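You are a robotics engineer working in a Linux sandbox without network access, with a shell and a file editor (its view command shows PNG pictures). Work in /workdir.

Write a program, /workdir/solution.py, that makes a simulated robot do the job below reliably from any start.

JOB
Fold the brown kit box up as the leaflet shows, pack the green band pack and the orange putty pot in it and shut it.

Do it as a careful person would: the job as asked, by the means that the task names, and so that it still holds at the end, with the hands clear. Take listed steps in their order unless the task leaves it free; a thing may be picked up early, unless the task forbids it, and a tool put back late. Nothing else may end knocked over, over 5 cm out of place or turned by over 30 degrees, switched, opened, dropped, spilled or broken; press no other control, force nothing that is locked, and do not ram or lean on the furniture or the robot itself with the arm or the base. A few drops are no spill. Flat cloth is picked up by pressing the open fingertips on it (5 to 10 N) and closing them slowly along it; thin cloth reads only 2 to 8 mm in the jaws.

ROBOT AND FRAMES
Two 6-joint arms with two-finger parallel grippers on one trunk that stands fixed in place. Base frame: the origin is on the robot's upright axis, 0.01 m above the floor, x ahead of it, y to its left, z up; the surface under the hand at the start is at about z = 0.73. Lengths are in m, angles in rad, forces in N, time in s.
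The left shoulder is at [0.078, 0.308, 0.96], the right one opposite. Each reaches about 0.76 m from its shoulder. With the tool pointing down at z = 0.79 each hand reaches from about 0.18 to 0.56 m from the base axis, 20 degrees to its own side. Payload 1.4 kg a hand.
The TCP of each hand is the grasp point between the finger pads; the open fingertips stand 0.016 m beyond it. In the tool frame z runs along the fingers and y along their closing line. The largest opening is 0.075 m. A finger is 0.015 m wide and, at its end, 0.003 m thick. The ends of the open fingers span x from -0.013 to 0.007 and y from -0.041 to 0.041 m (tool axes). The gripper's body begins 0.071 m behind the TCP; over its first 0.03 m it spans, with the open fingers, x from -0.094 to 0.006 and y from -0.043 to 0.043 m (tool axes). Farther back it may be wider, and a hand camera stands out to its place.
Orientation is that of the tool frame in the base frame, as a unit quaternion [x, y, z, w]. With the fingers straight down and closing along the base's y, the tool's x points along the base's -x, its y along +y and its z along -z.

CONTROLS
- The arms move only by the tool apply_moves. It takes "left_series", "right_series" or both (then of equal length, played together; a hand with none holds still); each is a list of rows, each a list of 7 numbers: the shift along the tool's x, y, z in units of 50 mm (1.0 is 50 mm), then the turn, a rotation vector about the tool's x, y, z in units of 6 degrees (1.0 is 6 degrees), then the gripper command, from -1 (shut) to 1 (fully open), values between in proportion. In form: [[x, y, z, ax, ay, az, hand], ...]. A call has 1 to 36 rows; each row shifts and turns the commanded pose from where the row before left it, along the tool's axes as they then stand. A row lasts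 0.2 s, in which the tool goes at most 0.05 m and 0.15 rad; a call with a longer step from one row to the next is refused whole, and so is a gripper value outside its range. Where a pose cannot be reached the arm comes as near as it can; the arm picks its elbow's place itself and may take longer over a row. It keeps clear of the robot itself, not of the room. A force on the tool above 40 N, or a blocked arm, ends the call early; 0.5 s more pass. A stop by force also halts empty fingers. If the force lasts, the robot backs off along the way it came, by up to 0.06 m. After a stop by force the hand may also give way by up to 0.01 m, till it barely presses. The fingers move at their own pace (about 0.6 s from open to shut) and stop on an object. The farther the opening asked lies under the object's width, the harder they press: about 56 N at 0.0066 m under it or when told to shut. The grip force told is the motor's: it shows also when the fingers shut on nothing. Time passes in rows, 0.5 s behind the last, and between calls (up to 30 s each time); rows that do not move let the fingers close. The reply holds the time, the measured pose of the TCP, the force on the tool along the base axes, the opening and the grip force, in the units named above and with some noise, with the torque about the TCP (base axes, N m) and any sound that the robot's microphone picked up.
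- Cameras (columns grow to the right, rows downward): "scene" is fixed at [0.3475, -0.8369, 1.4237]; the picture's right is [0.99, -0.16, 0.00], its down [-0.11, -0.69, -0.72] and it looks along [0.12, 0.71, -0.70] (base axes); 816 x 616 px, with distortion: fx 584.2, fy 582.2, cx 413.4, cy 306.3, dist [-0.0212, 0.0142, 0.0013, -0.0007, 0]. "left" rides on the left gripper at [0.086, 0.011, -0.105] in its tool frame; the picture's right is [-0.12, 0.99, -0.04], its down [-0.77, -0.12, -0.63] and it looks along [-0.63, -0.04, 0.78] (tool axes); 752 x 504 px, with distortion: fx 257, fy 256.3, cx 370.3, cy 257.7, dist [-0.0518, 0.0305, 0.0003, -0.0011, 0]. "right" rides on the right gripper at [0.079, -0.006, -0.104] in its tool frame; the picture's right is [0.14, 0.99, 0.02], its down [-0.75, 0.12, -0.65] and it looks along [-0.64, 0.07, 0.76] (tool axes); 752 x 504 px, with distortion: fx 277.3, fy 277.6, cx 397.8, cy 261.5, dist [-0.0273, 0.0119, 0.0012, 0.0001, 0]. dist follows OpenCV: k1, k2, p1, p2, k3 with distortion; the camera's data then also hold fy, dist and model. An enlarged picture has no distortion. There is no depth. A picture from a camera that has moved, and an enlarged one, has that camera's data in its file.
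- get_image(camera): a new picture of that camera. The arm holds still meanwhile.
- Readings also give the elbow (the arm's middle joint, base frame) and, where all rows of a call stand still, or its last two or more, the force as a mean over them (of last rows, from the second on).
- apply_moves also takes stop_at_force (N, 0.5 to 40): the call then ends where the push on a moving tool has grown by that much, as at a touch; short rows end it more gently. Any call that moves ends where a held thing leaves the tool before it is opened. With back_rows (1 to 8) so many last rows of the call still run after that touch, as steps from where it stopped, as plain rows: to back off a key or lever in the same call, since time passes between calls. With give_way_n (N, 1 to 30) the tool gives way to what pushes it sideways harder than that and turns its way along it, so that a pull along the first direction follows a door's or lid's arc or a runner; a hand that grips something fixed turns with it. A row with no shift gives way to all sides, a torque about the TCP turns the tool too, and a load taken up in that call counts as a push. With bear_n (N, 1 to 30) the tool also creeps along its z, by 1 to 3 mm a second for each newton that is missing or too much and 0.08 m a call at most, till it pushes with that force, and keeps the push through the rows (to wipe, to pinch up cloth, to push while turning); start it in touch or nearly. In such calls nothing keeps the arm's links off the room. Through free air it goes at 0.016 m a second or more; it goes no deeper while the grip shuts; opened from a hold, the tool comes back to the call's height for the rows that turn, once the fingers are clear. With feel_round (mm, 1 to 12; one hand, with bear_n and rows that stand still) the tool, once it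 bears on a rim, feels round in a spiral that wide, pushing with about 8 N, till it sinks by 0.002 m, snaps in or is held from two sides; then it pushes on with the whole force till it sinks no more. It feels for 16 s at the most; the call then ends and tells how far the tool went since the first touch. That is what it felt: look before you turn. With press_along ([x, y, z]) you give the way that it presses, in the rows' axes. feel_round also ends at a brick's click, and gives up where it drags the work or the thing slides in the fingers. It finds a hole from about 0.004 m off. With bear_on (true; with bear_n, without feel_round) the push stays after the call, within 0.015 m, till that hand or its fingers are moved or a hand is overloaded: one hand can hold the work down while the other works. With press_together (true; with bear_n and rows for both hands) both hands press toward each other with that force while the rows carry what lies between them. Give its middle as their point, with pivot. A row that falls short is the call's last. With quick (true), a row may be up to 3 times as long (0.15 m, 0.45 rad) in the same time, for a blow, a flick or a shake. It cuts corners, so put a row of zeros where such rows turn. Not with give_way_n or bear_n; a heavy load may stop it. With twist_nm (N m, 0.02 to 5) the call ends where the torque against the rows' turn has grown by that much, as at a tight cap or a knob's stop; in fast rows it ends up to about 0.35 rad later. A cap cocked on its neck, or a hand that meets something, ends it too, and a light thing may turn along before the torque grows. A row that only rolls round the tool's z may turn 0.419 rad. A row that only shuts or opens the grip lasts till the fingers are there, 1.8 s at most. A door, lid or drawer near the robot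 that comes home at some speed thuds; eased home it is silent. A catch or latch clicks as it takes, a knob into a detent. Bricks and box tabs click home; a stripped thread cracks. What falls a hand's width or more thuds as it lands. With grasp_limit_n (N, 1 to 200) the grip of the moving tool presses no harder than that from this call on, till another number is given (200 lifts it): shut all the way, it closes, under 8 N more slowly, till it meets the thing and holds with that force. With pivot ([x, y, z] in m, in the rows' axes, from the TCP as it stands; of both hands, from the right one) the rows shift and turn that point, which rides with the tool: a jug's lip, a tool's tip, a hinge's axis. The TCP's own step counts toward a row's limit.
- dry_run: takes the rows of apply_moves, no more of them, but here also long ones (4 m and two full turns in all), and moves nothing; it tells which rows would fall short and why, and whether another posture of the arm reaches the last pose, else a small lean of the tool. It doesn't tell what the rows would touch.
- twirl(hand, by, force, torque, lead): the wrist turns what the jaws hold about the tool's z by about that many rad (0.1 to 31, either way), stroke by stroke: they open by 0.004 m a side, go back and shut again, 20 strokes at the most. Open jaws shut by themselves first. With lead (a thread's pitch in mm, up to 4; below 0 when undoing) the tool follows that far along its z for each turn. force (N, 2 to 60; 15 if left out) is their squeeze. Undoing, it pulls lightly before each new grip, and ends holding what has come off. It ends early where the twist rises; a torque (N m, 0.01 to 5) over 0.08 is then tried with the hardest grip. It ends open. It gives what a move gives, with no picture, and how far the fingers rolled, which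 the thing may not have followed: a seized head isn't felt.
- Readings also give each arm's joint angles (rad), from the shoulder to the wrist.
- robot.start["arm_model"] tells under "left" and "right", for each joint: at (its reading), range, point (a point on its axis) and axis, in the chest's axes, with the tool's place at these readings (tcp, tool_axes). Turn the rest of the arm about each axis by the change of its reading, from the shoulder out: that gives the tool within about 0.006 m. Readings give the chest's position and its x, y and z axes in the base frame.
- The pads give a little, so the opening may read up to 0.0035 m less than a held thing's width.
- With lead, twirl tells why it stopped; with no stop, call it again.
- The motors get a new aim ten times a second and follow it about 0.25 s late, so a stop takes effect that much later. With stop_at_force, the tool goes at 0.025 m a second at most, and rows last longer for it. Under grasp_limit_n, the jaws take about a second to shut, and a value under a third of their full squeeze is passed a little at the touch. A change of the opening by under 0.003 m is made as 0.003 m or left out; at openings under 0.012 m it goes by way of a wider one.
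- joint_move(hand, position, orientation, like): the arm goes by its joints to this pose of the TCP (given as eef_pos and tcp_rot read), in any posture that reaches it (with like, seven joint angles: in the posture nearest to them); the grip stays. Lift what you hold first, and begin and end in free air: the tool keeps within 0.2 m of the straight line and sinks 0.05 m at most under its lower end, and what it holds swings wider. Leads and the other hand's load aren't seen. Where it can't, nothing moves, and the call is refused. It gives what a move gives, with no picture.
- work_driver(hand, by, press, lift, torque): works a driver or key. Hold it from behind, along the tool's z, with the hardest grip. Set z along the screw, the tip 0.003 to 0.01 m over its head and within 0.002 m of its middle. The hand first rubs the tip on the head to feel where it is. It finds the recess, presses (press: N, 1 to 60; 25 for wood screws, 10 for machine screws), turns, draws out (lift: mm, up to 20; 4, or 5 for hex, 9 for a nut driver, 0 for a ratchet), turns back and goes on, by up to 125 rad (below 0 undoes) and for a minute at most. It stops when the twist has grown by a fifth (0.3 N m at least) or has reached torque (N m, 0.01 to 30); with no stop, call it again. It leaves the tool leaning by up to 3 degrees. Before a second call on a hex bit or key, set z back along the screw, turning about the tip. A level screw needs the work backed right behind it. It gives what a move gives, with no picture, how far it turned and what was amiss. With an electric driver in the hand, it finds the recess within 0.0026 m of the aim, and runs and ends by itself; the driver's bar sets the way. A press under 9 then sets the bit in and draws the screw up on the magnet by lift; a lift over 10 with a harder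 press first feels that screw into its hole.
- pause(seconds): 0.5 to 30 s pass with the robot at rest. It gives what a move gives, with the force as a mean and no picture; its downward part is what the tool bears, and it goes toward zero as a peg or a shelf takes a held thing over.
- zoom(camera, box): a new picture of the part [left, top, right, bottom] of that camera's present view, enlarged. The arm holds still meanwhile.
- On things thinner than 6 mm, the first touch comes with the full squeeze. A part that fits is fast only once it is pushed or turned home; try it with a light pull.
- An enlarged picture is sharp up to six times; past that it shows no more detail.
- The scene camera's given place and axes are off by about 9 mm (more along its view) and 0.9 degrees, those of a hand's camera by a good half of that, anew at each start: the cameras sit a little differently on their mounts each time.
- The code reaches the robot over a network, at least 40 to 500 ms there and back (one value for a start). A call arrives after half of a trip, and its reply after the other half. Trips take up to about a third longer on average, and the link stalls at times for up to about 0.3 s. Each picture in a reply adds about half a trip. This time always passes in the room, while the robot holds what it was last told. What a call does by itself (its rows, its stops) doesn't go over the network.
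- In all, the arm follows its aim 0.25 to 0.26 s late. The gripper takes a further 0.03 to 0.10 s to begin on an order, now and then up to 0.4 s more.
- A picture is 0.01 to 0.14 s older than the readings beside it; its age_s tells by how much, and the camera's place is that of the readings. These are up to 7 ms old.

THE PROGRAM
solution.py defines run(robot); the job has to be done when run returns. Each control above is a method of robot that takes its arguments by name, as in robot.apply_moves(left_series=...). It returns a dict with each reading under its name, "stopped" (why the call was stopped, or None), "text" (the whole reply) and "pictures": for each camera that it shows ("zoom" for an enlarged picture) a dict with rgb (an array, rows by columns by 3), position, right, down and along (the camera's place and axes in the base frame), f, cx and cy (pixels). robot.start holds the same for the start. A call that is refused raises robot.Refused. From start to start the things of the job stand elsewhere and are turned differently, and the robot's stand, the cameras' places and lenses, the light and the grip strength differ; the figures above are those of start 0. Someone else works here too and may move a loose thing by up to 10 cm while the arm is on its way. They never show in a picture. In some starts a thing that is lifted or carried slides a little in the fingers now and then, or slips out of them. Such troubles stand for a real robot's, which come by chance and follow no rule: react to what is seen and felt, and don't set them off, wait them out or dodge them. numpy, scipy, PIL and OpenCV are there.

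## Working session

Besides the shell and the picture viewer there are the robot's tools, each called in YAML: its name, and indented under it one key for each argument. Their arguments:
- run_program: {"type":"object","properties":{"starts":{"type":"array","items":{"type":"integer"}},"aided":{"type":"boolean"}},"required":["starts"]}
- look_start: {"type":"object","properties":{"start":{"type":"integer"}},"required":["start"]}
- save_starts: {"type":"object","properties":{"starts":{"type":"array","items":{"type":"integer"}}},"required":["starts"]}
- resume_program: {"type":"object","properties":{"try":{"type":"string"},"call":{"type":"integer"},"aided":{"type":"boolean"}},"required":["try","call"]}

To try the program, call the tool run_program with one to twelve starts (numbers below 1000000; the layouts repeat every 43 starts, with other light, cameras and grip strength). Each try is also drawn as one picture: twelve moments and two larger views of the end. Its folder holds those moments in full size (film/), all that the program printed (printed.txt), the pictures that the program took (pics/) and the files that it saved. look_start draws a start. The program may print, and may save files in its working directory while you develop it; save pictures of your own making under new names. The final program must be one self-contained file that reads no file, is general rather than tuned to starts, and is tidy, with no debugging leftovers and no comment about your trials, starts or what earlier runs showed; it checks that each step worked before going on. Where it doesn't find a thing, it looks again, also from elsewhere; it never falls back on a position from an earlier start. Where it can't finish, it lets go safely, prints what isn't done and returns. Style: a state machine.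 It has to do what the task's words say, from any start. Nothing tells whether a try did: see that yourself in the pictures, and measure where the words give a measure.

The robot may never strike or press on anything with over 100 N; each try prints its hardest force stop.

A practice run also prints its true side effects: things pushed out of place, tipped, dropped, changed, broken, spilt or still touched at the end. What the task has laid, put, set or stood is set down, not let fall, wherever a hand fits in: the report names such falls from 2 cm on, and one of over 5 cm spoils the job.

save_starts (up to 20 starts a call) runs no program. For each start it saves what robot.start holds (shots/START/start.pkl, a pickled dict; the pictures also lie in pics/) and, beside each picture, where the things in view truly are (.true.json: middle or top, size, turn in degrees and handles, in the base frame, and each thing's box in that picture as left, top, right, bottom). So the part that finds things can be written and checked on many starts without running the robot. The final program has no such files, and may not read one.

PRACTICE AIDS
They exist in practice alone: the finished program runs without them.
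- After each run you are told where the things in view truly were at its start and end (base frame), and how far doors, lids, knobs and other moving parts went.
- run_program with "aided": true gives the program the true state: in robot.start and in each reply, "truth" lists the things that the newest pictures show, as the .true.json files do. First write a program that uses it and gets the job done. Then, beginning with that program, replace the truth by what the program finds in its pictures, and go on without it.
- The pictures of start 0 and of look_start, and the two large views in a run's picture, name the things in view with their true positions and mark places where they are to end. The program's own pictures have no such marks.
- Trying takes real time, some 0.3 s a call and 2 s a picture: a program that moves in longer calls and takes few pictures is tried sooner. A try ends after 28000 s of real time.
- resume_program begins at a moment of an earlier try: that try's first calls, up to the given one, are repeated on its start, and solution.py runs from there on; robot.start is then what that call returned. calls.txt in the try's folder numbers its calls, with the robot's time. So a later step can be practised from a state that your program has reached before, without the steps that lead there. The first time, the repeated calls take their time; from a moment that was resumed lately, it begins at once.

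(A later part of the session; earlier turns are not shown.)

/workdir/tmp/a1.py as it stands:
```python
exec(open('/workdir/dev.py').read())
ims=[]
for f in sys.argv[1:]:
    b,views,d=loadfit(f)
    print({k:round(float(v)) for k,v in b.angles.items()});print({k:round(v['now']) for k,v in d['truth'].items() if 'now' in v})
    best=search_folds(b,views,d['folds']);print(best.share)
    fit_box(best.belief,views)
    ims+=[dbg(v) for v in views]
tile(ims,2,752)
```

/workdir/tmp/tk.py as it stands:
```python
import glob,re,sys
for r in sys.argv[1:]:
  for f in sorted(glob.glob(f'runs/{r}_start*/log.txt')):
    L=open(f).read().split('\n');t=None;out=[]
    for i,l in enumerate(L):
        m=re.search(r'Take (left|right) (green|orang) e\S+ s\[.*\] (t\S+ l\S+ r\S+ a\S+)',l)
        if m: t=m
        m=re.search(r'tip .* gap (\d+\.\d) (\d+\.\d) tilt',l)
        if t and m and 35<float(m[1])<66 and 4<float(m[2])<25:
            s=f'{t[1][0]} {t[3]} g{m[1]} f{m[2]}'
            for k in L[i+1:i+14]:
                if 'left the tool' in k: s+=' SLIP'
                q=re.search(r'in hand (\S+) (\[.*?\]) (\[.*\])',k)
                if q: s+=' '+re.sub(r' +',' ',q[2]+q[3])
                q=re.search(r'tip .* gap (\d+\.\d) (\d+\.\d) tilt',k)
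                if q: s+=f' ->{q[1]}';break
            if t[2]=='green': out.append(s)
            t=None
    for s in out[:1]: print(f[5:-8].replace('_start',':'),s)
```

run_program:
  starts: [131,97,87,150,88,91,154]
  aided: true

```text
start 131: the program ran to its end; ended at 1450 s after 762 calls; force stops 0; side effects: none; picture: runs/099_start131/film.png
truly, at the start (base frame, m): brown kit box middle [0.436, -0.22, 0.747], turned -158.0 degrees; green band pack middle [0.61, 0.029, 0.764], turned -65.0 degrees; brown kit box inside top [0.436, -0.222, 0.749], turned -158.0 degrees; orange putty pot middle [0.621, -0.087, 0.767], turned -177.0 degrees; blue plug middle [0.227, 0.376, 0.762], turned 93.0 degrees; brown kit box right side middle [0.326, -0.264, 0.747], turned to 0.0 degrees (shut 90.0, open 0.0); red plug middle [0.229, 0.345, 0.762], turned -85.0 degrees; brown kit box right front ear middle [0.286, -0.164, 0.747], turned to 0.3 degrees (shut 90.0, open 0.0); black plug middle [0.231, 0.314, 0.762], turned 93.0 degrees; yellow plug middle [0.233, 0.283, 0.762], turned 93.0 degrees; brown kit box front wall middle [0.396, -0.12, 0.747], turned to 0.1 degrees (shut 90.0, open 0.0); green plug middle [0.235, 0.253, 0.762], turned 93.0 degrees; blue lead middle [0.455, 0.391, 0.758]; brown kit box wall top middle [0.384, -0.092, 0.747], turned to 0.0 degrees (shut 90.0, open 0.0); brown kit box right back ear middle [0.366, -0.364, 0.748], turned to 0.3 degrees (shut 90.0, open 0.0); red lead middle [0.457, 0.36, 0.758]
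truly, at the end (base frame, m): brown kit box middle [0.376, -0.115, 0.747], turned -176.0 degrees; brown kit box inside top [0.376, -0.117, 0.748], turned -176.0 degrees; blue plug middle [0.227, 0.376, 0.762], turned 93.0 degrees; blue shorts middle [0.434, -0.629, 0.778], its own corners (two of the hem, then the upper outer ends) [[0.383, -0.623, 0.747], [0.397, -0.743, 0.747], [0.506, -0.749, 0.75], [0.522, -0.598, 0.748]], the middle of its top edge [0.458, -0.707, 0.747], 19% lying open; blue lead middle [0.455, 0.391, 0.758]; red lead middle [0.457, 0.36, 0.758]; black lead middle [0.459, 0.328, 0.758]; brown kit box right back ear middle [0.319, -0.198, 0.774], turned to 89.5 degrees (shut 90.0, open 0.0); brown kit box back wall middle [0.382, -0.198, 0.774], turned to 87.8 degrees (shut 90.0, open 0.0); suction unit middle [0.339, 0.171, 0.804], turned -176.0 degrees; electrotherapy board middle [0.463, 0.269, 0.75], turned -176.0 degrees; brown kit box right lid wing middle [0.291, -0.126, 0.776], turned to 95.3 degrees (shut 90.0, open 0.0); brown kit box right side middle [0.285, -0.122, 0.774], turned to 89.9 degrees (shut 90.0, open 0.0); brown kit box lid middle [0.376, -0.122, 0.797], turned to 94.7 degrees (shut 90.0, open 0.0)
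truly, parts that move: brown kit box right side turns from 90 (shut) to 0 (open) degrees: 0 at the start, 0 to 146.7 on the way, 89.9 at the end; brown kit box right front ear turns from 90 (shut) to 0 (open) degrees: 0.3 at the start, -27.9 to 131.7 on the way, 89.6 at the end; brown kit box front wall turns from 90 (shut) to 0 (open) degrees: 0.1 at the start, -1.1 to 92.5 on the way, 89.6 at the end; brown kit box wall top turns from 90 (shut) to 0 (open) degrees: 0 at the start, -0.3 to 83.5 on the way, 80.1 at the end; brown kit box right back ear turns from 90 (shut) to 0 (open) degrees: 0.3 at the start, -27.9 to 151.6 on the way, 89.5 at the end; brown kit box inner wall turns from 90 (shut) to 0 (open) degrees: 0 at the start, 0 to 122.3 on the way, 99.1 at the end; brown kit box back wall turns from 90 (shut) to 0 (open) degrees: 0.3 at the start, -15 to 90.7 on the way, 87.8 at the end; brown kit box left side turns from 90 (shut) to 0 (open) degrees: -0 at the start, -0 to 143.1 on the way, 89.7 at the end

start 97: the program ran to its end; ended at 1599 s after 779 calls; force stops 0; side effects: none; picture: runs/099_start97/film.png
truly, at the start (base frame, m): brown kit box middle [0.347, -0.08, 0.747], turned 164.0 degrees; green band pack middle [0.606, 0.036, 0.764], turned 111.0 degrees; brown kit box inside top [0.346, -0.082, 0.748], turned 164.0 degrees; orange putty pot middle [0.574, -0.08, 0.767], turned -146.0 degrees; brown kit box right front ear middle [0.263, 0.056, 0.747], turned to -0.0 degrees (shut 90.0, open 0.0); suction unit middle [0.38, 0.219, 0.804], turned 174.0 degrees; brown kit box wall top middle [0.385, 0.053, 0.747], turned to -0.0 degrees (shut 90.0, open 0.0); brown kit box back wall middle [0.317, -0.184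, 0.747], turned to -0.0 degrees (shut 90.0, open 0.0); brown kit box front wall middle [0.377, 0.024, 0.747], turned to -0.0 degrees (shut 90.0, open 0.0); brown kit box inner wall middle [0.393, 0.081, 0.747], turned to -0.0 degrees (shut 90.0, open 0.0); brown kit box right side middle [0.233, -0.048, 0.747], turned to -0.0 degrees (shut 90.0, open 0.0); brown kit box right back ear middle [0.204, -0.151, 0.747], turned to 0.0 degrees (shut 90.0, open 0.0); brown kit box lid middle [0.289, -0.283, 0.747], turned to 0.0 degrees (shut 90.0, open 0.0); brown kit box left back ear middle [0.431, -0.216, 0.747], turned to 0.0 degrees (shut 90.0, open 0.0); brown kit box left side middle [0.461, -0.113, 0.747], turned to 0.0 degrees (shut 90.0, open 0.0); brown kit box right lid wing middle [0.185, -0.257, 0.747], turned to 0.0 degrees (shut 90.0, open 0.0)
truly, at the end (base frame, m): brown kit box middle [0.393, -0.071, 0.747], turned -178.0 degrees; blue plug middle [0.304, 0.44, 0.762], turned 83.0 degrees; red plug middle [0.3, 0.409, 0.762], turned -95.0 degrees; black plug middle [0.297, 0.379, 0.762], turned 83.0 degrees; blue shorts middle [0.339, -0.586, 0.778], its own corners (two of the hem, then the upper outer ends) [[0.289, -0.572, 0.747], [0.283, -0.691, 0.747], [0.39, -0.716, 0.75], [0.431, -0.57, 0.748]], the middle of its top edge [0.349, -0.666, 0.747], 19% lying open; suction unit middle [0.38, 0.219, 0.804], turned 174.0 degrees; blue lead middle [0.531, 0.417, 0.758]; red lead middle [0.528, 0.385, 0.758]; black lead middle [0.525, 0.354, 0.758]; electrotherapy board middle [0.518, 0.295, 0.75], turned 174.0 degrees; brown kit box right back ear middle [0.334, -0.152, 0.773], turned to 89.7 degrees (shut 90.0, open 0.0); brown kit box back wall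 middle [0.396, -0.154, 0.774], turned to 87.8 degrees (shut 90.0, open 0.0)
truly, parts that move: brown kit box right front ear turns from 90 (shut) to 0 (open) degrees: -0 at the start, -27.6 to 127.4 on the way, 89.6 at the end; brown kit box wall top turns from 90 (shut) to 0 (open) degrees: -0 at the start, -0.2 to 82.1 on the way, 79.9 at the end; brown kit box back wall turns from 90 (shut) to 0 (open) degrees: -0 at the start, -1.9 to 90.6 on the way, 87.8 at the end; brown kit box front wall turns from 90 (shut) to 0 (open) degrees: -0 at the start, -0 to 93 on the way, 89.6 at the end; brown kit box inner wall turns from 90 (shut) to 0 (open) degrees: -0 at the start, -0 to 120.6 on the way, 99.2 at the end; brown kit box right side turns from 90 (shut) to 0 (open) degrees: -0 at the start, -0 to 146.1 on the way, 90.2 at the end; brown kit box right back ear turns from 90 (shut) to 0 (open) degrees: 0 at the start, -27.5 to 162.4 on the way, 89.7 at the end; brown kit box lid turns from 90 (shut) to 0 (open) degrees: 0 at the start, -0.3 to 94.7 on the way, 94.7 at the end

start 87: the program ran to its end; ended at 1654 s after 841 calls; force stops 0; side effects: none; picture: runs/099_start87/film.png
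truly, at the start (base frame, m): brown kit box middle [0.369, -0.184, 0.75], turned 178.0 degrees; green band pack middle [0.562, 0.032, 0.768], turned 136.0 degrees; brown kit box inside top [0.369, -0.186, 0.752], turned 178.0 degrees; orange putty pot middle [0.577, -0.098, 0.771], turned 116.0 degrees; blue plug middle [0.243, 0.411, 0.766], turned 87.0 degrees; red plug middle [0.241, 0.38, 0.766], turned -91.0 degrees; black plug middle [0.24, 0.349, 0.766], turned 87.0 degrees; yellow plug middle [0.239, 0.318, 0.766], turned 87.0 degrees; brown kit box back wall middle [0.365, -0.292, 0.75], turned to 0.1 degrees (shut 90.0, open 0.0); brown kit box right side middle [0.251, -0.179, 0.75], turned to 0.0 degrees (shut 90.0, open 0.0); brown kit box right back ear middle [0.247, -0.287, 0.75], turned to 0.0 degrees (shut 90.0, open 0.0); green plug middle [0.238, 0.288, 0.766], turned 87.0 degrees; blue lead middle [0.471, 0.402, 0.762]; suction unit middle [0.333, 0.195, 0.807], turned 178.0 degrees; brown kit box lid middle [0.361, -0.395, 0.751], turned to 0.5 degrees (shut 90.0, open 0.0); red lead middle [0.47, 0.371, 0.762]
truly, at the end (base frame, m): brown kit box middle [0.391, -0.087, 0.75], turned -177.0 degrees; blue plug middle [0.243, 0.411, 0.766], turned 87.0 degrees; red plug middle [0.241, 0.38, 0.766], turned -91.0 degrees; black plug middle [0.24, 0.349, 0.766], turned 87.0 degrees; blue shorts middle [0.351, -0.616, 0.781], its own corners (two of the hem, then the upper outer ends) [[0.301, -0.595, 0.75], [0.294, -0.726, 0.75], [0.401, -0.748, 0.753], [0.443, -0.607, 0.752]], the middle of its top edge [0.358, -0.698, 0.75], 19% lying open; blue lead middle [0.471, 0.402, 0.762]; red lead middle [0.47, 0.371, 0.762]; black lead middle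 [0.469, 0.339, 0.762]; suction unit middle [0.333, 0.195, 0.807], turned 178.0 degrees; yellow lead middle [0.468, 0.309, 0.762]; green lead middle [0.466, 0.278, 0.762]; electrotherapy board middle [0.466, 0.28, 0.754], turned 178.0 degrees; brown kit box back wall middle [0.395, -0.17, 0.777], turned to 87.8 degrees (shut 90.0, open 0.0); brown kit box right lid wing middle [0.307, -0.097, 0.78], turned to 99.5 degrees (shut 90.0, open 0.0); brown kit box right side middle [0.299, -0.093, 0.777], turned to 90.1 degrees (shut 90.0, open 0.0)
truly, parts that move: brown kit box back wall turns from 90 (shut) to 0 (open) degrees: 0.1 at the start, -1.4 to 90.7 on the way, 87.8 at the end; brown kit box right side turns from 90 (shut) to 0 (open) degrees: 0 at the start, 0 to 144.1 on the way, 90.1 at the end; brown kit box right back ear turns from 90 (shut) to 0 (open) degrees: 0 at the start, -21.8 to 162.7 on the way, 89.5 at the end; brown kit box lid turns from 90 (shut) to 0 (open) degrees: 0.5 at the start, -3.8 to 94.7 on the way, 94.7 at the end; brown kit box front wall turns from 90 (shut) to 0 (open) degrees: -0 at the start, -0.1 to 90.5 on the way, 89.5 at the end; brown kit box right lid wing turns from 90 (shut) to 0 (open) degrees: -0 at the start, -0 to 168.8 on the way, 99.5 at the end; brown kit box right front ear turns from 90 (shut) to 0 (open) degrees: -0 at the start, -21.9 to 131.5 on the way, 89.6 at the end; brown kit box left side turns from 90 (shut) to 0 (open) degrees: 0 at the start, 0 to 144.3 on the way, 89.7 at the end

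start 150: the program ran to its end; ended at 1721 s after 786 calls; force stops 0; side effects: none; picture: runs/099_start150/film.png
truly, at the start (base frame, m): brown kit box middle [0.416, -0.194, 0.749], turned 165.0 degrees; green band pack middle [0.657, 0.032, 0.766], turned 102.0 degrees; brown kit box inside top [0.416, -0.196, 0.75], turned 165.0 degrees; orange putty pot middle [0.638, -0.063, 0.769], turned -100.0 degrees; brown kit box right side middle [0.302, -0.164, 0.749], turned to 0.0 degrees (shut 90.0, open 0.0); brown kit box right back ear middle [0.274, -0.267, 0.749], turned to 0.0 degrees (shut 90.0, open 0.0); brown kit box back wall middle [0.388, -0.299, 0.749], turned to -0.0 degrees (shut 90.0, open 0.0); blue plug middle [0.309, 0.395, 0.764], turned 89.0 degrees; red plug middle [0.309, 0.364, 0.764], turned -89.0 degrees; black plug middle [0.309, 0.333, 0.764], turned 89.0 degrees; yellow plug middle [0.309, 0.302, 0.764], turned 89.0 degrees; brown kit box right front ear middle [0.33, -0.06, 0.749], turned to -0.0 degrees (shut 90.0, open 0.0); brown kit box right lid wing middle [0.256, -0.374, 0.749], turned to 0.0 degrees (shut 90.0, open 0.0); brown kit box lid middle [0.361, -0.398, 0.749], turned to 0.0 degrees (shut 90.0, open 0.0); brown kit box front wall middle [0.444, -0.09, 0.749], turned to -0.0 degrees (shut 90.0, open 0.0); green plug middle [0.309, 0.271, 0.764], turned 90.0 degrees
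truly, at the end (base frame, m): brown kit box middle [0.38, -0.103, 0.749], turned -177.0 degrees; brown kit box inside top [0.38, -0.105, 0.75], turned -177.0 degrees; blue plug middle [0.309, 0.395, 0.764], turned 89.0 degrees; blue shorts middle [0.448, -0.622, 0.78], its own corners (two of the hem, then the upper outer ends) [[0.397, -0.614, 0.749], [0.404, -0.733, 0.749], [0.512, -0.746, 0.752], [0.538, -0.597, 0.751]], the middle of its top edge [0.466, -0.701, 0.749], 19% lying open; brown kit box right back ear middle [0.322, -0.185, 0.776], turned to 89.5 degrees (shut 90.0, open 0.0); blue lead middle [0.538, 0.394, 0.76]; suction unit middle [0.407, 0.183, 0.806], turned 180.0 degrees; brown kit box back wall middle [0.385, -0.185, 0.776], turned to 87.8 degrees (shut 90.0, open 0.0); brown kit box left back ear middle [0.447, -0.178, 0.776], turned to 89.6 degrees (shut 90.0, open 0.0); electrotherapy board middle [0.538, 0.272, 0.752], turned 180.0 degrees; brown kit box right lid wing middle [0.295, -0.112, 0.778], turned to 95.1 degrees (shut 90.0, open 0.0); brown kit box right side middle [0.289, -0.108, 0.776], turned to 90.0 degrees (shut 90.0, open 0.0); brown kit box lid middle [0.381, -0.11, 0.799], turned to 94.7 degrees (shut 90.0, open 0.0)
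truly, parts that move: brown kit box right side turns from 90 (shut) to 0 (open) degrees: 0 at the start, 0 to 141.7 on the way, 90 at the end; brown kit box right back ear turns from 90 (shut) to 0 (open) degrees: 0 at the start, -14.6 to 157.9 on the way, 89.5 at the end; brown kit box back wall turns from 90 (shut) to 0 (open) degrees: -0 at the start, -1.4 to 90.6 on the way, 87.8 at the end; brown kit box right front ear turns from 90 (shut) to 0 (open) degrees: -0 at the start, -14.6 to 140.6 on the way, 89.6 at the end; brown kit box right lid wing turns from 90 (shut) to 0 (open) degrees: 0 at the start, 0 to 163.6 on the way, 95.1 at the end; brown kit box lid turns from 90 (shut) to 0 (open) degrees: 0 at the start, -0.3 to 94.7 on the way, 94.7 at the end; brown kit box front wall turns from 90 (shut) to 0 (open) degrees: -0 at the start, -0 to 93.4 on the way, 89.5 at the end; brown kit box left side turns from 90 (shut) to 0 (open) degrees: 0 at the start, 0 to 142.5 on the way, 89.7 at the end

start 88: the program ran to its end; ended at 1885 s after 822 calls; force stops 0; side effects: none; picture: runs/099_start88/film.png
truly, at the start (base frame, m): brown kit box middle [0.436, -0.22, 0.746], turned -158.0 degrees; green band pack middle [0.61, 0.029, 0.763], turned -65.0 degrees; brown kit box inside top [0.436, -0.222, 0.748], turned -158.0 degrees; orange putty pot middle [0.621, -0.087, 0.766], turned -177.0 degrees; blue plug middle [0.227, 0.376, 0.761], turned 93.0 degrees; red plug middle [0.229, 0.345, 0.761], turned -85.0 degrees; black plug middle [0.231, 0.314, 0.761], turned 93.0 degrees; yellow plug middle [0.233, 0.283, 0.761], turned 93.0 degrees; green plug middle [0.235, 0.253, 0.761], turned 93.0 degrees; blue lead middle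 [0.455, 0.391, 0.757]; red lead middle [0.457, 0.36, 0.757]; brown kit box right side middle [0.326, -0.264, 0.746], turned to 0.0 degrees (shut 90.0, open 0.0); black lead middle [0.459, 0.328, 0.757]; brown kit box right back ear middle [0.366, -0.364, 0.747], turned to 0.3 degrees (shut 90.0, open 0.0); yellow lead middle [0.461, 0.298, 0.757]; suction unit middle [0.339, 0.171, 0.803], turned -176.0 degrees
truly, at the end (base frame, m): brown kit box middle [0.411, -0.103, 0.746], turned -178.0 degrees; blue plug middle [0.227, 0.376, 0.761], turned 93.0 degrees; red plug middle [0.229, 0.345, 0.761], turned -85.0 degrees; black plug middle [0.231, 0.314, 0.761], turned 93.0 degrees; yellow plug middle [0.233, 0.283, 0.761], turned 93.0 degrees; blue shorts middle [0.435, -0.635, 0.776], its own corners (two of the hem, then the upper outer ends) [[0.382, -0.623, 0.746], [0.397, -0.75, 0.746], [0.505, -0.759, 0.75], [0.526, -0.611, 0.747]], the middle of its top edge [0.457, -0.715, 0.746], 19% lying open; blue lead middle [0.455, 0.391, 0.757]; red lead middle [0.457, 0.36, 0.757]; green plug middle [0.235, 0.253, 0.761], turned 93.0 degrees; black lead middle [0.459, 0.328, 0.757]; yellow lead middle [0.461, 0.298, 0.757]; brown kit box right back ear middle [0.351, -0.183, 0.773], turned to 89.5 degrees (shut 90.0, open 0.0); suction unit middle [0.339, 0.171, 0.803], turned -176.0 degrees; green lead middle [0.463, 0.267, 0.757]; electrotherapy board middle [0.463, 0.269, 0.749], turned -176.0 degrees; brown kit box back wall middle [0.414, -0.186, 0.773], turned to 87.8 degrees (shut 90.0, open 0.0)
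truly, parts that move: brown kit box right side turns from 90 (shut) to 0 (open) degrees: 0 at the start, 0 to 146.7 on the way, 89.7 at the end; brown kit box right back ear turns from 90 (shut) to 0 (open) degrees: 0.3 at the start, -27.9 to 154 on the way, 89.5 at the end; brown kit box right front ear turns from 90 (shut) to 0 (open) degrees: 0.3 at the start, -27.9 to 136.1 on the way, 89.6 at the end; brown kit box back wall turns from 90 (shut) to 0 (open) degrees: 0.3 at the start, -15.7 to 90.5 on the way, 87.8 at the end; brown kit box right lid wing turns from 90 (shut) to 0 (open) degrees: 0 at the start, 0 to 164 on the way, 95.3 at the end; brown kit box front wall turns from 90 (shut) to 0 (open) degrees: 0.1 at the start, -1.3 to 93.8 on the way, 89.5 at the end; brown kit box wall top turns from 90 (shut) to 0 (open) degrees: 0 at the start, -0.2 to 97.7 on the way, 91.4 at the end; brown kit box left side turns from 90 (shut) to 0 (open) degrees: -0 at the start, -0 to 141.6 on the way, 90.1 at the end

start 91: the program ran to its end; ended at 1807 s after 757 calls; force stops 0; side effects: none; picture: runs/099_start91/film.png
truly, at the start (base frame, m): brown kit box middle [0.433, -0.054, 0.736], turned -155.0 degrees; green band pack middle [0.614, 0.173, 0.753], turned 96.0 degrees; brown kit box inside top [0.434, -0.055, 0.737], turned -155.0 degrees; orange putty pot middle [0.596, 0.072, 0.756], turned -12.0 degrees; suction unit middle [0.344, 0.324, 0.793], turned -175.0 degrees; brown kit box inner wall middle [0.363, 0.098, 0.736], turned to 0.0 degrees (shut 90.0, open 0.0); brown kit box wall top middle [0.375, 0.072, 0.736], turned to 0.0 degrees (shut 90.0, open 0.0); brown kit box right side middle [0.326, -0.103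, 0.736], turned to -0.0 degrees (shut 90.0, open 0.0); brown kit box front wall middle [0.388, 0.045, 0.736], turned to -0.0 degrees (shut 90.0, open 0.0); brown kit box right front ear middle [0.281, -0.006, 0.736], turned to -0.0 degrees (shut 90.0, open 0.0); brown kit box right back ear middle [0.371, -0.201, 0.736], turned to 0.0 degrees (shut 90.0, open 0.0); brown kit box left front ear middle [0.495, 0.094, 0.736], turned to -0.0 degrees (shut 90.0, open 0.0); green plug middle [0.239, 0.404, 0.751], turned 94.0 degrees; brown kit box back wall middle [0.479, -0.152, 0.736], turned to -0.0 degrees (shut 90.0, open 0.0); yellow plug middle [0.236, 0.435, 0.751], turned 94.0 degrees; brown kit box right lid wing middle [0.426, -0.293, 0.736], turned to 0.0 degrees (shut 90.0, open 0.0)
truly, at the end (base frame, m): brown kit box middle [0.396, 0.037, 0.736], turned -178.0 degrees; blue plug middle [0.229, 0.527, 0.751], turned 94.0 degrees; suction unit middle [0.344, 0.324, 0.793], turned -175.0 degrees; blue shorts middle [0.452, -0.474, 0.767], its own corners (two of the hem, then the upper outer ends) [[0.401, -0.47, 0.736], [0.417, -0.589, 0.736], [0.526, -0.593, 0.739], [0.54, -0.442, 0.738]], the middle of its top edge [0.477, -0.551, 0.736], 18% lying open; black lead middle [0.462, 0.483, 0.747]; yellow lead middle [0.465, 0.453, 0.747]; green lead middle [0.467, 0.422, 0.747]; electrotherapy board middle [0.467, 0.424, 0.739], turned -175.0 degrees; muscle stimulator middle [0.603, 0.345, 0.793], turned -175.0 degrees; brown kit box wall top middle [0.393, 0.116, 0.789], turned to 86.2 degrees (shut 90.0, open 0.0); brown kit box right front ear middle [0.331, 0.113, 0.762], turned to 89.6 degrees (shut 90.0, open 0.0); brown kit box front wall middle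 [0.393, 0.119, 0.763], turned to 89.5 degrees (shut 90.0, open 0.0); brown kit box inner wall middle [0.393, 0.112, 0.763], turned to 93.0 degrees (shut 90.0, open 0.0)
truly, parts that move: brown kit box inner wall turns from 90 (shut) to 0 (open) degrees: 0 at the start, 0 to 121.6 on the way, 93 at the end; brown kit box wall top turns from 90 (shut) to 0 (open) degrees: 0 at the start, -0.1 to 88.9 on the way, 86.2 at the end; brown kit box right side turns from 90 (shut) to 0 (open) degrees: -0 at the start, -0 to 139.9 on the way, 90 at the end; brown kit box front wall turns from 90 (shut) to 0 (open) degrees: -0 at the start, -0 to 95.3 on the way, 89.5 at the end; brown kit box right front ear turns from 90 (shut) to 0 (open) degrees: -0 at the start, -10.9 to 126.2 on the way, 89.6 at the end; brown kit box right back ear turns from 90 (shut) to 0 (open) degrees: 0 at the start, -10.8 to 165.4 on the way, 90.4 at the end; brown kit box left front ear turns from 90 (shut) to 0 (open) degrees: -0 at the start, -15.5 to 141 on the way, 89.6 at the end; brown kit box back wall turns from 90 (shut) to 0 (open) degrees: -0 at the start, -11.7 to 90.7 on the way, 87.8 at the end

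start 154: the program ran to its end; ended at 1642 s after 746 calls; force stops 0; side effects: none; picture: runs/099_start154/film.png
truly, at the start (base frame, m): brown kit box middle [0.261, -0.173, 0.747], turned -174.0 degrees; green band pack middle [0.525, -0.002, 0.765], turned 107.0 degrees; brown kit box inside top [0.261, -0.175, 0.749], turned -174.0 degrees; orange putty pot middle [0.513, -0.126, 0.768], turned 170.0 degrees; brown kit box left back ear middle [0.39, -0.267, 0.747], turned to 0.0 degrees (shut 90.0, open 0.0); blue plug middle [0.211, 0.384, 0.763], turned 84.0 degrees; red plug middle [0.208, 0.353, 0.763], turned -94.0 degrees; brown kit box left lid wing middle [0.391, -0.375, 0.747], turned to 0.0 degrees (shut 90.0, open 0.0); black plug middle [0.206, 0.322, 0.763], turned 84.0 degrees; yellow plug middle [0.203, 0.291, 0.763], turned 84.0 degrees; blue lead middle [0.439, 0.363, 0.759]; red lead middle [0.436, 0.332, 0.759]; brown kit box back wall middle [0.273, -0.281, 0.747], turned to -0.0 degrees (shut 90.0, open 0.0); green plug middle [0.2, 0.26, 0.763], turned 84.0 degrees; black lead middle [0.434, 0.3, 0.759]; brown kit box lid middle [0.284, -0.383, 0.747], turned to 0.0 degrees (shut 90.0, open 0.0)
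truly, at the end (base frame, m): brown kit box middle [0.384, -0.147, 0.747], turned -178.0 degrees; blue shorts middle [0.26, -0.642, 0.779], its own corners (two of the hem, then the upper outer ends) [[0.21, -0.629, 0.747], [0.205, -0.748, 0.747], [0.312, -0.771, 0.751], [0.351, -0.625, 0.749]], the middle of its top edge [0.271, -0.722, 0.747], 19% lying open; blue lead middle [0.439, 0.363, 0.759]; brown kit box right back ear middle [0.324, -0.227, 0.774], turned to 90.1 degrees (shut 90.0, open 0.0); brown kit box back wall middle [0.386, -0.23, 0.774], turned to 87.8 degrees (shut 90.0, open 0.0); suction unit middle [0.29, 0.163, 0.804], turned 175.0 degrees; electrotherapy board middle [0.428, 0.241, 0.751], turned 175.0 degrees; brown kit box right lid wing middle [0.299, -0.154, 0.776], turned to 95.5 degrees (shut 90.0, open 0.0); brown kit box right side middle [0.293, -0.15, 0.774], turned to 89.7 degrees (shut 90.0, open 0.0); brown kit box lid middle [0.384, -0.154, 0.797], turned to 94.6 degrees (shut 90.0, open 0.0)
truly, parts that move: brown kit box left back ear turns from 90 (shut) to 0 (open) degrees: 0 at the start, -27.9 to 162.3 on the way, 90.3 at the end; brown kit box left lid wing turns from 90 (shut) to 0 (open) degrees: 0 at the start, 0 to 166 on the way, 98.5 at the end; brown kit box back wall turns from 90 (shut) to 0 (open) degrees: -0 at the start, -1.6 to 90.5 on the way, 87.8 at the end; brown kit box lid turns from 90 (shut) to 0 (open) degrees: 0 at the start, -0.5 to 94.7 on the way, 94.6 at the end; brown kit box left side turns from 90 (shut) to 0 (open) degrees: 0 at the start, 0 to 146.5 on the way, 89.7 at the end; brown kit box lid flap turns from 90 (shut) to 0 (open) degrees: 0 at the start, 0 to 122.2 on the way, 85.2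 at the end; brown kit box right lid wing turns from 90 (shut) to 0 (open) degrees: 0 at the start, 0 to 163.5 on the way, 95.5 at the end; brown kit box front wall turns from 90 (shut) to 0 (open) degrees: -0 at the start, -0 to 91.5 on the way, 89.6 at the end
```

```bash
cd /workdir; ./S 099 2>&1 | cut -c1-260; python3 tmp/pp.py 099 | cut -c1-170; python3 tmp/tk.py 099; grep -E " askew| covered" runs/099_*/log.txt | sed 's/runs.099_start//; s/.log.txt//' | tr '\n' ';'; for f in runs/099_*/log.txt; do grep " fit " $f | tail -1 | cut -c1-160; done; cat runs/099_*/printed.txt
```

```text
87 sides@21 uncover@82 look_at_flap@113 sides@116 uncover@116 look_at_flap@140 sides@143 ears@201 front@330 back_ears@450 wings@457 back@683 pack@742 shut@787 check@823 None@833 
88 sides@21 uncover@79 look_at_flap@106 sides@110 uncover@110 look_at_flap@140 sides@144 ears@203 front@345 back_ears@472 wings@479 back@639 pack@700 shut@763 check@800 None@810 
91 sides@19 uncover@74 look_at_flap@103 sides@106 ears@212 front@324 back_ears@444 wings@450 back@605 pack@661 shut@704 check@740 None@749 
97 sides@20 ears@149 front@265 back_ears@383 wings@389 back@571 pack@631 shut@684 check@762 None@771 
131 sides@21 uncover@70 look_at_flap@96 sides@100 ears@170 front@305 back_ears@426 wings@433 back@587 pack@647 shut@707 check@744 None@754 
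150 sides@20 ears@143 front@251 back_ears@370 wings@377 back@567 pack@624 shut@710 check@750 [#759 a move was cut short] None@778 
154 sides@21 bring_out@21 sides@33 ears@160 front@281 back_ears@394 wings@401 back@567 pack@627 shut@675 check@709 [#718 a move was cut short] None@738 
099:87 100 99 o r rm10 -35,-2,-4 ->-39,-2 seen63,32 true67,30 | g l rm7 32,3,-77 ->31,4 seen65,57 true64,58 183
099:88 96 93 o r rm9 39,-1,0 ->37,-2 seen70,29 true65,30 | g l rm6 -31,5,-97 ->-29,6 seen60,55 true59,59 183
099:91 94 91 o l rm14 39,-4,2 ->44,-5 seen75,31 true72,33 | g l rm9 -28,7,-94 ->-30,9 seen58,60 true57,60 183
099:97 94 99 o r rm11 -36,-2,-2 ->-44,-2 seen64,33 true72,30 | g l rm6 31,3,-83 ->32,3 seen68,55 true66,57 183
099:131 96 97 o r rm10 40,-0,-0 ->41,2 seen73,32 true69,30 | g l rm8 -29,6,-93 ->-30,10 seen59,54 true58,61 183
099:150 96 95 o r rm8 39,-2,-1 ->38,0 seen68,30 true66,28 | g l rm6 -32,7,-95 ->-33,4 seen62,56 true60,56 182
099:154 96 99 o r rm15 -40,-4,5 ->-38,0 seen63,30 true66,28 | g r rm2 32,-3,-68 ->32,-3 seen74,62 true72,58 183
099:131 l t10 l26 r2 a0 g45.2 f9.3 [ 1.1 0.1 -1. ][-0.4 0.4 -0.7] ->45.2
099:150 l t5 l29 r2 a0 g44.8 f12.4 [2.3 0.4 2.2][ 0.4 -3.4 -1. ] ->44.8
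099:154 r t0 l42 r-6 a-11 g45.2 f13.0 [ 2.5 0.6 -5.2][ 0.4 1. -0.5] ->45.0
099:87 l t9 l23 r2 a0 g45.0 f10.4 [-0.9 -0.4 -1.4][-0.2 1.3 -1.1] ->45.0
099:88 l t8 l23 r1 a0 g47.3 f9.5 [ 2.2 1.8 -1.1][ 0.9 -7. -0.2] ->47.3
099:91 l t0 l2 r-9 a0 g46.3 f10.8 [ 0.6 2.7 -4. ][ 0.5 -1.5 0.3] ->45.4
099:97 l t21 l26 r6 a0 g47.3 f9.8 [ 7.6 -0.1 -1. ][-0.2 2.1 1.4] ->47.3
131:#21 covered 5;131:#100 covered 0;131:#697 askew 0.0484;150:#20 covered 0;150:#700 askew 0.0467;154:#21 covered 0;87:#21 covered 90;87:#116 covered 8;87:#143 covered 0;87:#777 askew 0.0481;88:#21 covered 5;88:#110 covered 19;88:#144 covered 1;88:#753 askew 0.0471;91:#19 covered 9;91:#106 covered 0;97:#20 covered 0;97:#674 askew 0.0499;#754 fit slr 0.93 [ 386. -118.] 4 back=88 lid=94
#778 fit slr 0.90 [ 388. -105.] 3 back=87 lid=95
#738 fit slr 0.79 [ 391. -139.] 2 back=101 lid=81
#833 fit slr 0.89 [391. -92.] 3 back=89 lid=94
#810 fit slr 0.95 [ 412. -106.] 1 back=89 lid=94
#749 fit slr 0.87 [384.  43.] 3 back=89 lid=89
#771 fit slr 0.92 [393. -72.] 2 back=88 lid=95
```

```bash
cd /workdir && awk -F'[# ]' '$2>=748' runs/099_start150/log.txt | cut -c1-300; echo; awk -F'[# ]' '$2>=703' runs/099_start154/log.txt | cut -c1-300; rm -f tmp/m.png; python3 tmp/a1.py runs/099_start154/fit738.pkl >/dev/null; grep -n "NEARLY_SHUT =\|ANY_COVER =" -A2 src/*.py
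```

```text
#750 CK check t1579
#753 roomiest 12.8 13 Peer
#758 roomiest 9.0 20 Peer
#759 TEXT None ["right hand out of reach, approached as far as the arm can: row 31 (row 31: the arm would meet the robot's body; short by 0.01 m and 0.0 rad)"]
#759 TROUBLE a move was cut short
#762 roomiest 9.0 14 Peer
#767 roomiest 6.7 13 Peer
#769 fit slr 0.85 [ 389. -105.] 3 d [ 9. -2.  3.] 0  back=88/88 lid=91/95 flap=73/85
#769 fit slr 0.90 [ 389. -105.] 3 back=88 lid=95
#771 roomiest 9.6 11 Peer
#776 roomiest 12.4 11 Peer
#778 fit slr 0.91 [ 388. -105.] 3 d [ 8. -2.  3.] 0  back=88/88 lid=91/95 flap=91/85
#778 fit slr 0.90 [ 388. -105.] 3 back=87 lid=95
#778 CK None t1700

#703 A back=88 lid=94 flap=86
#704 t1487.1 left tip [-4.7 64.4 50. ] lag [-3.1 -2.4  6.6] F [2.5 0.7 9.3] gap 0.0 34.8 tilt [-1.4 21.9]
#704 t1487.1 right tip [ -0.2 -50.7  39.9] lag [0.5 8.  3.5] F [-4.3  0.7  2.9] gap 74.9 0.0 tilt [ -5.9 -18.2]
#705 A back=88 lid=95 flap=85
#709 CK check t1498
#712 roomiest 9.6 13 Peer
#717 roomiest 9.6 21 Peer
#718 TEXT None ["right hand out of reach, approached as far as the arm can: row 31 (row 31: the arm would meet the robot's body; short by 0.015 m and 0.0 rad)"]
#718 TROUBLE a move was cut short
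#721 roomiest 9.3 14 Peer
#726 roomiest 5.1 14 Peer
#728 fit slr 0.81 [ 393. -141.] 2 d [ 9.  6. -2.] 0  back=88/88 lid=88/95 flap=70/85
#728 fit slr 0.90 [ 392. -139.] 2 back=87 lid=95
#731 roomiest 9.2 12 Peer
#736 roomiest 11.5 11 Peer
#738 fit slr 0.72 [ 392. -141.] 2 d [ 8.  6. -2.] 0  back=87/88 lid=91/95
#738 fit slr 0.79 [ 391. -139.] 2 back=101 lid=81
#738 CK None t1620
src/h_skills.py:15:ANY_COVER = {"back": (8, 22, 36, 50, 64, 78, 89), "lid": (16, 31, 46, 61, 76, 90)}
src/h_skills.py:16:NEARLY_SHUT = {"back": (88,), "lid": (80, 85, 90, 94.5)}
src/h_skills.py-17-ROLLING = [(74, 40, 15), (84, 48, 20), (88, 50, 42), (88, 45, 82), (90, 55, 125)]
src/h_skills.py-18-UNROLLED = {"front": (13, 27, 41, 54), "rim": (24,), "inner": (15, 35, 55, 73)}
```

View /workdir/tmp/m.png

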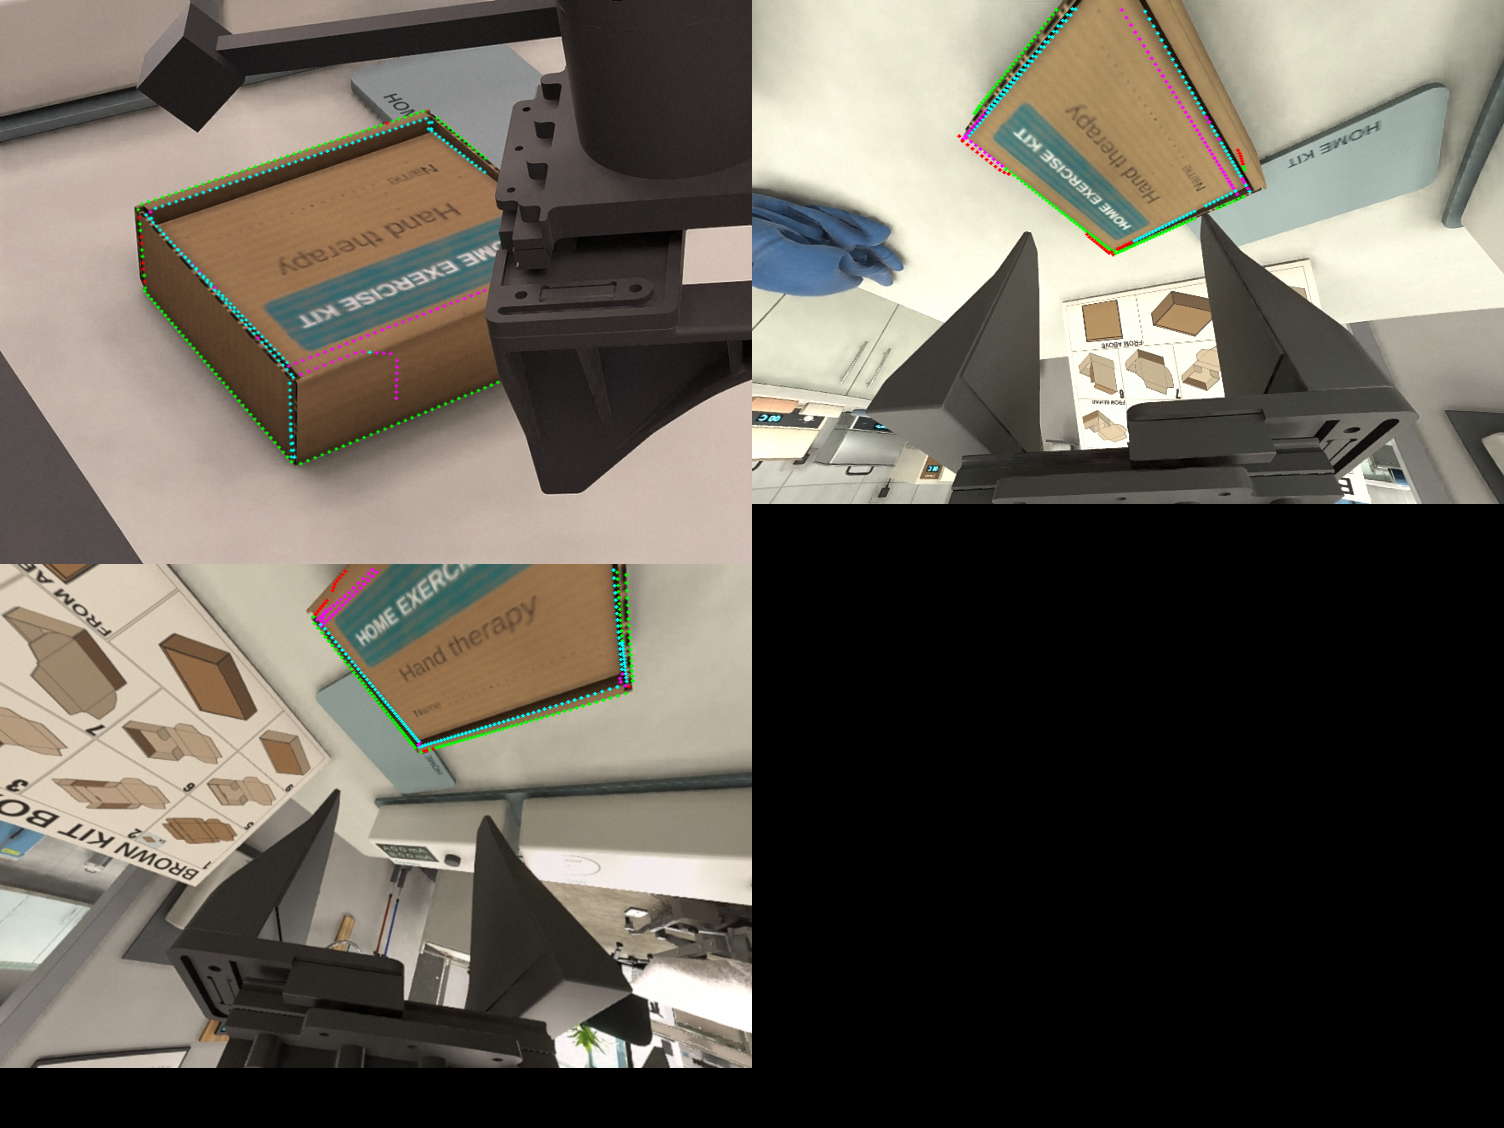

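```bash
cd /workdir && cp -r src old/src099 && python3 strip.py solution.py && python3 -m py_compile solution.py && sed -n 1,30p solution.py && grep -n "#" solution.py | grep -v "# ---" | cut -c1-170; grep -nE "print\(|open\(|pickle|truth|log\(|import " solution.py | grep -v "np.log" | cut -c1-150; awk '{print length}' solution.py | sort -n | tail -5 | tr '\n' ' '; grep -niE "start [0-9]|trial|earlier run|debug|runs " solution.py | cut -c1-150
```

```text
unused local stands {'box'}
unused local stands {'box'}
unused local stands {'box'}
unused local stands {'box'}
3196 lines; 33 long
import collections
import contextlib
import copy
import functools
import itertools
import math
import re

import cv2
import numpy as np
from scipy.optimize import least_squares
from scipy.spatial.transform import Rotation

# ----------------------------------------------------------------------------
# Geometry
# ----------------------------------------------------------------------------

MM = 0.001
X, Y, Z = np.eye(3)
IDENTITY = np.eye(4)


def frame(rot=None, pos=(0, 0, 0)):
    out = IDENTITY.copy()
    if rot is not None:
        out[:3, :3] = rot
    out[:3, 3] = pos
    return out


15:# Geometry
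87:# The arms
222:# The box: origin in the middle of its floor, y to the front wall, x to the far side
298:# What the robot believes: errors of arms and cameras, the box's place and its folds
451:# Pictures
548:# Fitting the folded box to pictures
741:# How well a belief matches pictures, and the amount and share of the box's edges that was found in them.
779:# Room to move
998:# Moving and looking
1232:# Strokes: where a hand is, in the box's frame, at each angle of the panel that it folds
1629:# Handling card
2220:# The table from above
2369:# The things to be packed
2470:# Packing
2475:SEATED = 6 * MM  # How much deeper in the jaws a held item sits than the middle of the pads.
2476:SHADED = 3 * MM  # How much nearer to the camera an item in the box lies than its colours show.
2781:# The job, as a state machine
2791:# Where the box should stand for a step (x, distance from the instruments, yaw), a spot beside
2792:# the card that must be free for a fingertip, and how to vary the stand; lengths in mm.
2802:# The angle at which a crease should rest, below which it is folded again, and below which it
2803:# is of no use; the furthest that it can be folded; where the box is held; and where it stands.
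1:import collections
2:import contextlib
3:import copy
4:import functools
5:import itertools
6:import math
7:import re
9:import cv2
10:import numpy as np
11:from scipy.optimize import least_squares
12:from scipy.spatial.transform import Rotation
2852:            print("Not done: %s, and all that follows it (%s)." % (state.__doc__.lower().rstrip("."), defeat))
128 129 131 131 139 1747:        """Runs a stroke through these angles and forces, with the holding hand bracing against it."""
```

```bash
cd /workdir && awk 'length>120{print NR": "$0}' solution.py
```

```text
667:     return np.where(sketch.free[:, None], np.maximum(3 * rise, on_dark) * (cooler > 0.15), contrast * (np.abs(cooler) < 0.2))
713:             lengths += [[sketch.weight[kind & met].sum(), sketch.weight[kind].sum()] for kind in (sketch.free, ~sketch.free)]
769:         fit = search_folds(best.belief, views, {name: tuple(a for a in ANY_ANGLE if a < max(angle, 0) + 30 or doubt > 8)})
1064:                 rows.append((number, {hand: (blend(pose, ends[hand][0], share), opening + (ends[hand][1] - opening) * share)
1076:                 series[hand + "_series"].append(np.r_[way[:3, 3] / 0.05, np.degrees(rotvec(way[:3, :3])) / 6, grip].tolist())
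1208:         """Fits the box to these views; where it is not as believed, doubts the arms, its place and its folds in turn."""
1210:         raised = [name for name in HINGES if name not in self.locked and max(angles[name], angles.get(PANELS[name].parent, 0)) > 5]
1375:         self.touching = hinges + tuple(name for name in PANELS if name.endswith(" ear") and PANELS[name].parent in hinges)
1391:     """The outer fingertip, steadiest at its stop, presses against the cut edge of flat card and lifts it by friction."""
1508:         wall = PANELS["front"].hinge[1] + HALF_CARD + np.interp(angle, (90, 150, 200, 250), (50 * MM, 25 * MM, 14 * MM, 3 * MM))
1510:         way = spin(self.base.axis, np.clip(min(self.angles(angle)["front"] + 100, 180), angle - 30, 1.5 * angle - 45)) @ Z
1521:         self.keys, self.tip = np.array([now, (now[0] / 2, *now[1:]), (0, *now[1:]), (0, 10, 40), (0, 0, 0)]), self.outer_tip
1552:     """Of two parted fingers the lower one stands on the floor, clear of its slots; the upper one meets the inner wall."""
1567:         return [(shifted(pose, -5 * MM * box[:3, 1]), gap, ROLLED, *commands) for pose, gap, _, *commands in super().stands(box)]
1783:         return self.families(kind, (stages, hinges, keys, depth), [HANDS, SIGNS], [PITCH, along, (0.055 if hinges == LID else AJAR, OPEN)])
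1818:         stroke = self.take_places(self.pushes(kind, stages, hinges, keys, depth), spots, 24, folds_at(hinges, keys, peak))
1939:         """Pushes the foot of the inner wall home against the pinching hand, treads on the floor behind it and lets go."""
1992:             press, _ = self.choose(self.presses([hand] * 2), self.families(Still, (other, self.pose(other), chock.gap), [], []))
2067:         front_keys = [("floor", 100, -44, now, 33, 0), ("floor", 86, -44, over, 35, 0), ("floor", 118, -65, over, 30, 0),
2069:                       ("flap", 23, 0, entered, 30, 2.5), ("flap", 6, 0, caught, 30, 1.5), ("flap", 0, 25, caught, 25, 0),
2118:             self.move_together([{"left": front.command(box, number, force), "right": backing(np.clip(number - 1, 4, 6), force)}
2157:         self.move(grip.hand, [grip.hover(box, 0.04), grip.hover(box, 0), (grip.pose(box), SHUT), SHUT], 0.015, grasp_limit_n=30)
2185:         """Draws the blank from under a cloth that lies on these points, while the other hand keeps the cloth in place."""
2203:         peer, = self.choose(self.families(Peer, (hand, target, turn, sway, height), [], [(-0.05, 0.2), (5, 38), (0, 0.08)]))
2282:         masks = [painted(map(overhead.cast, shapes), (2 * half + 1,) * 2, centre - half * CELL) for overhead in overheads]
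2443:         spots = camera[:3, 3] + ways * ((belief.box[2, 3] + self.size[2] - camera[2, 3]) / np.minimum(ways[:, 2:], -0.01))
2449:         middle = np.append(cv2.minAreaRect(spots[own if own.any() else on_table, :2].astype(np.float32))[0], belief.box[2, 3])
2492:     """The jaws take an item by its sides, after it has been drawn aside; one that lies askew, they first turn square."""
2509:         self.cost += 3.5 * MM * np.linalg.norm(aside / MM) ** 0.5 + 0.2 * (along / item.size[0]) ** 2 + 2 * (22 * MM - slack)
2596:         pose, share, view = max(((*item.find(self.belief, self.map, view), view) for view in views), key=lambda found: found[1])
2665:             return self.choose_for(item, self.families(kind, (item, aside), [HANDS * 2], [(-40, 40), (-90, 90), (15, 62)]))
2916:         swing = [apply(self.belief.box @ panel_frame(name, {**self.belief.angles, "back": back, "lid": lid}), PANELS[name].outline)
2937:         rim = np.vstack([a + (np.roll(a, 1, 0) - a) * share for a in outlines(belief.angles) for share in (0, 0.33, 0.67)])
```

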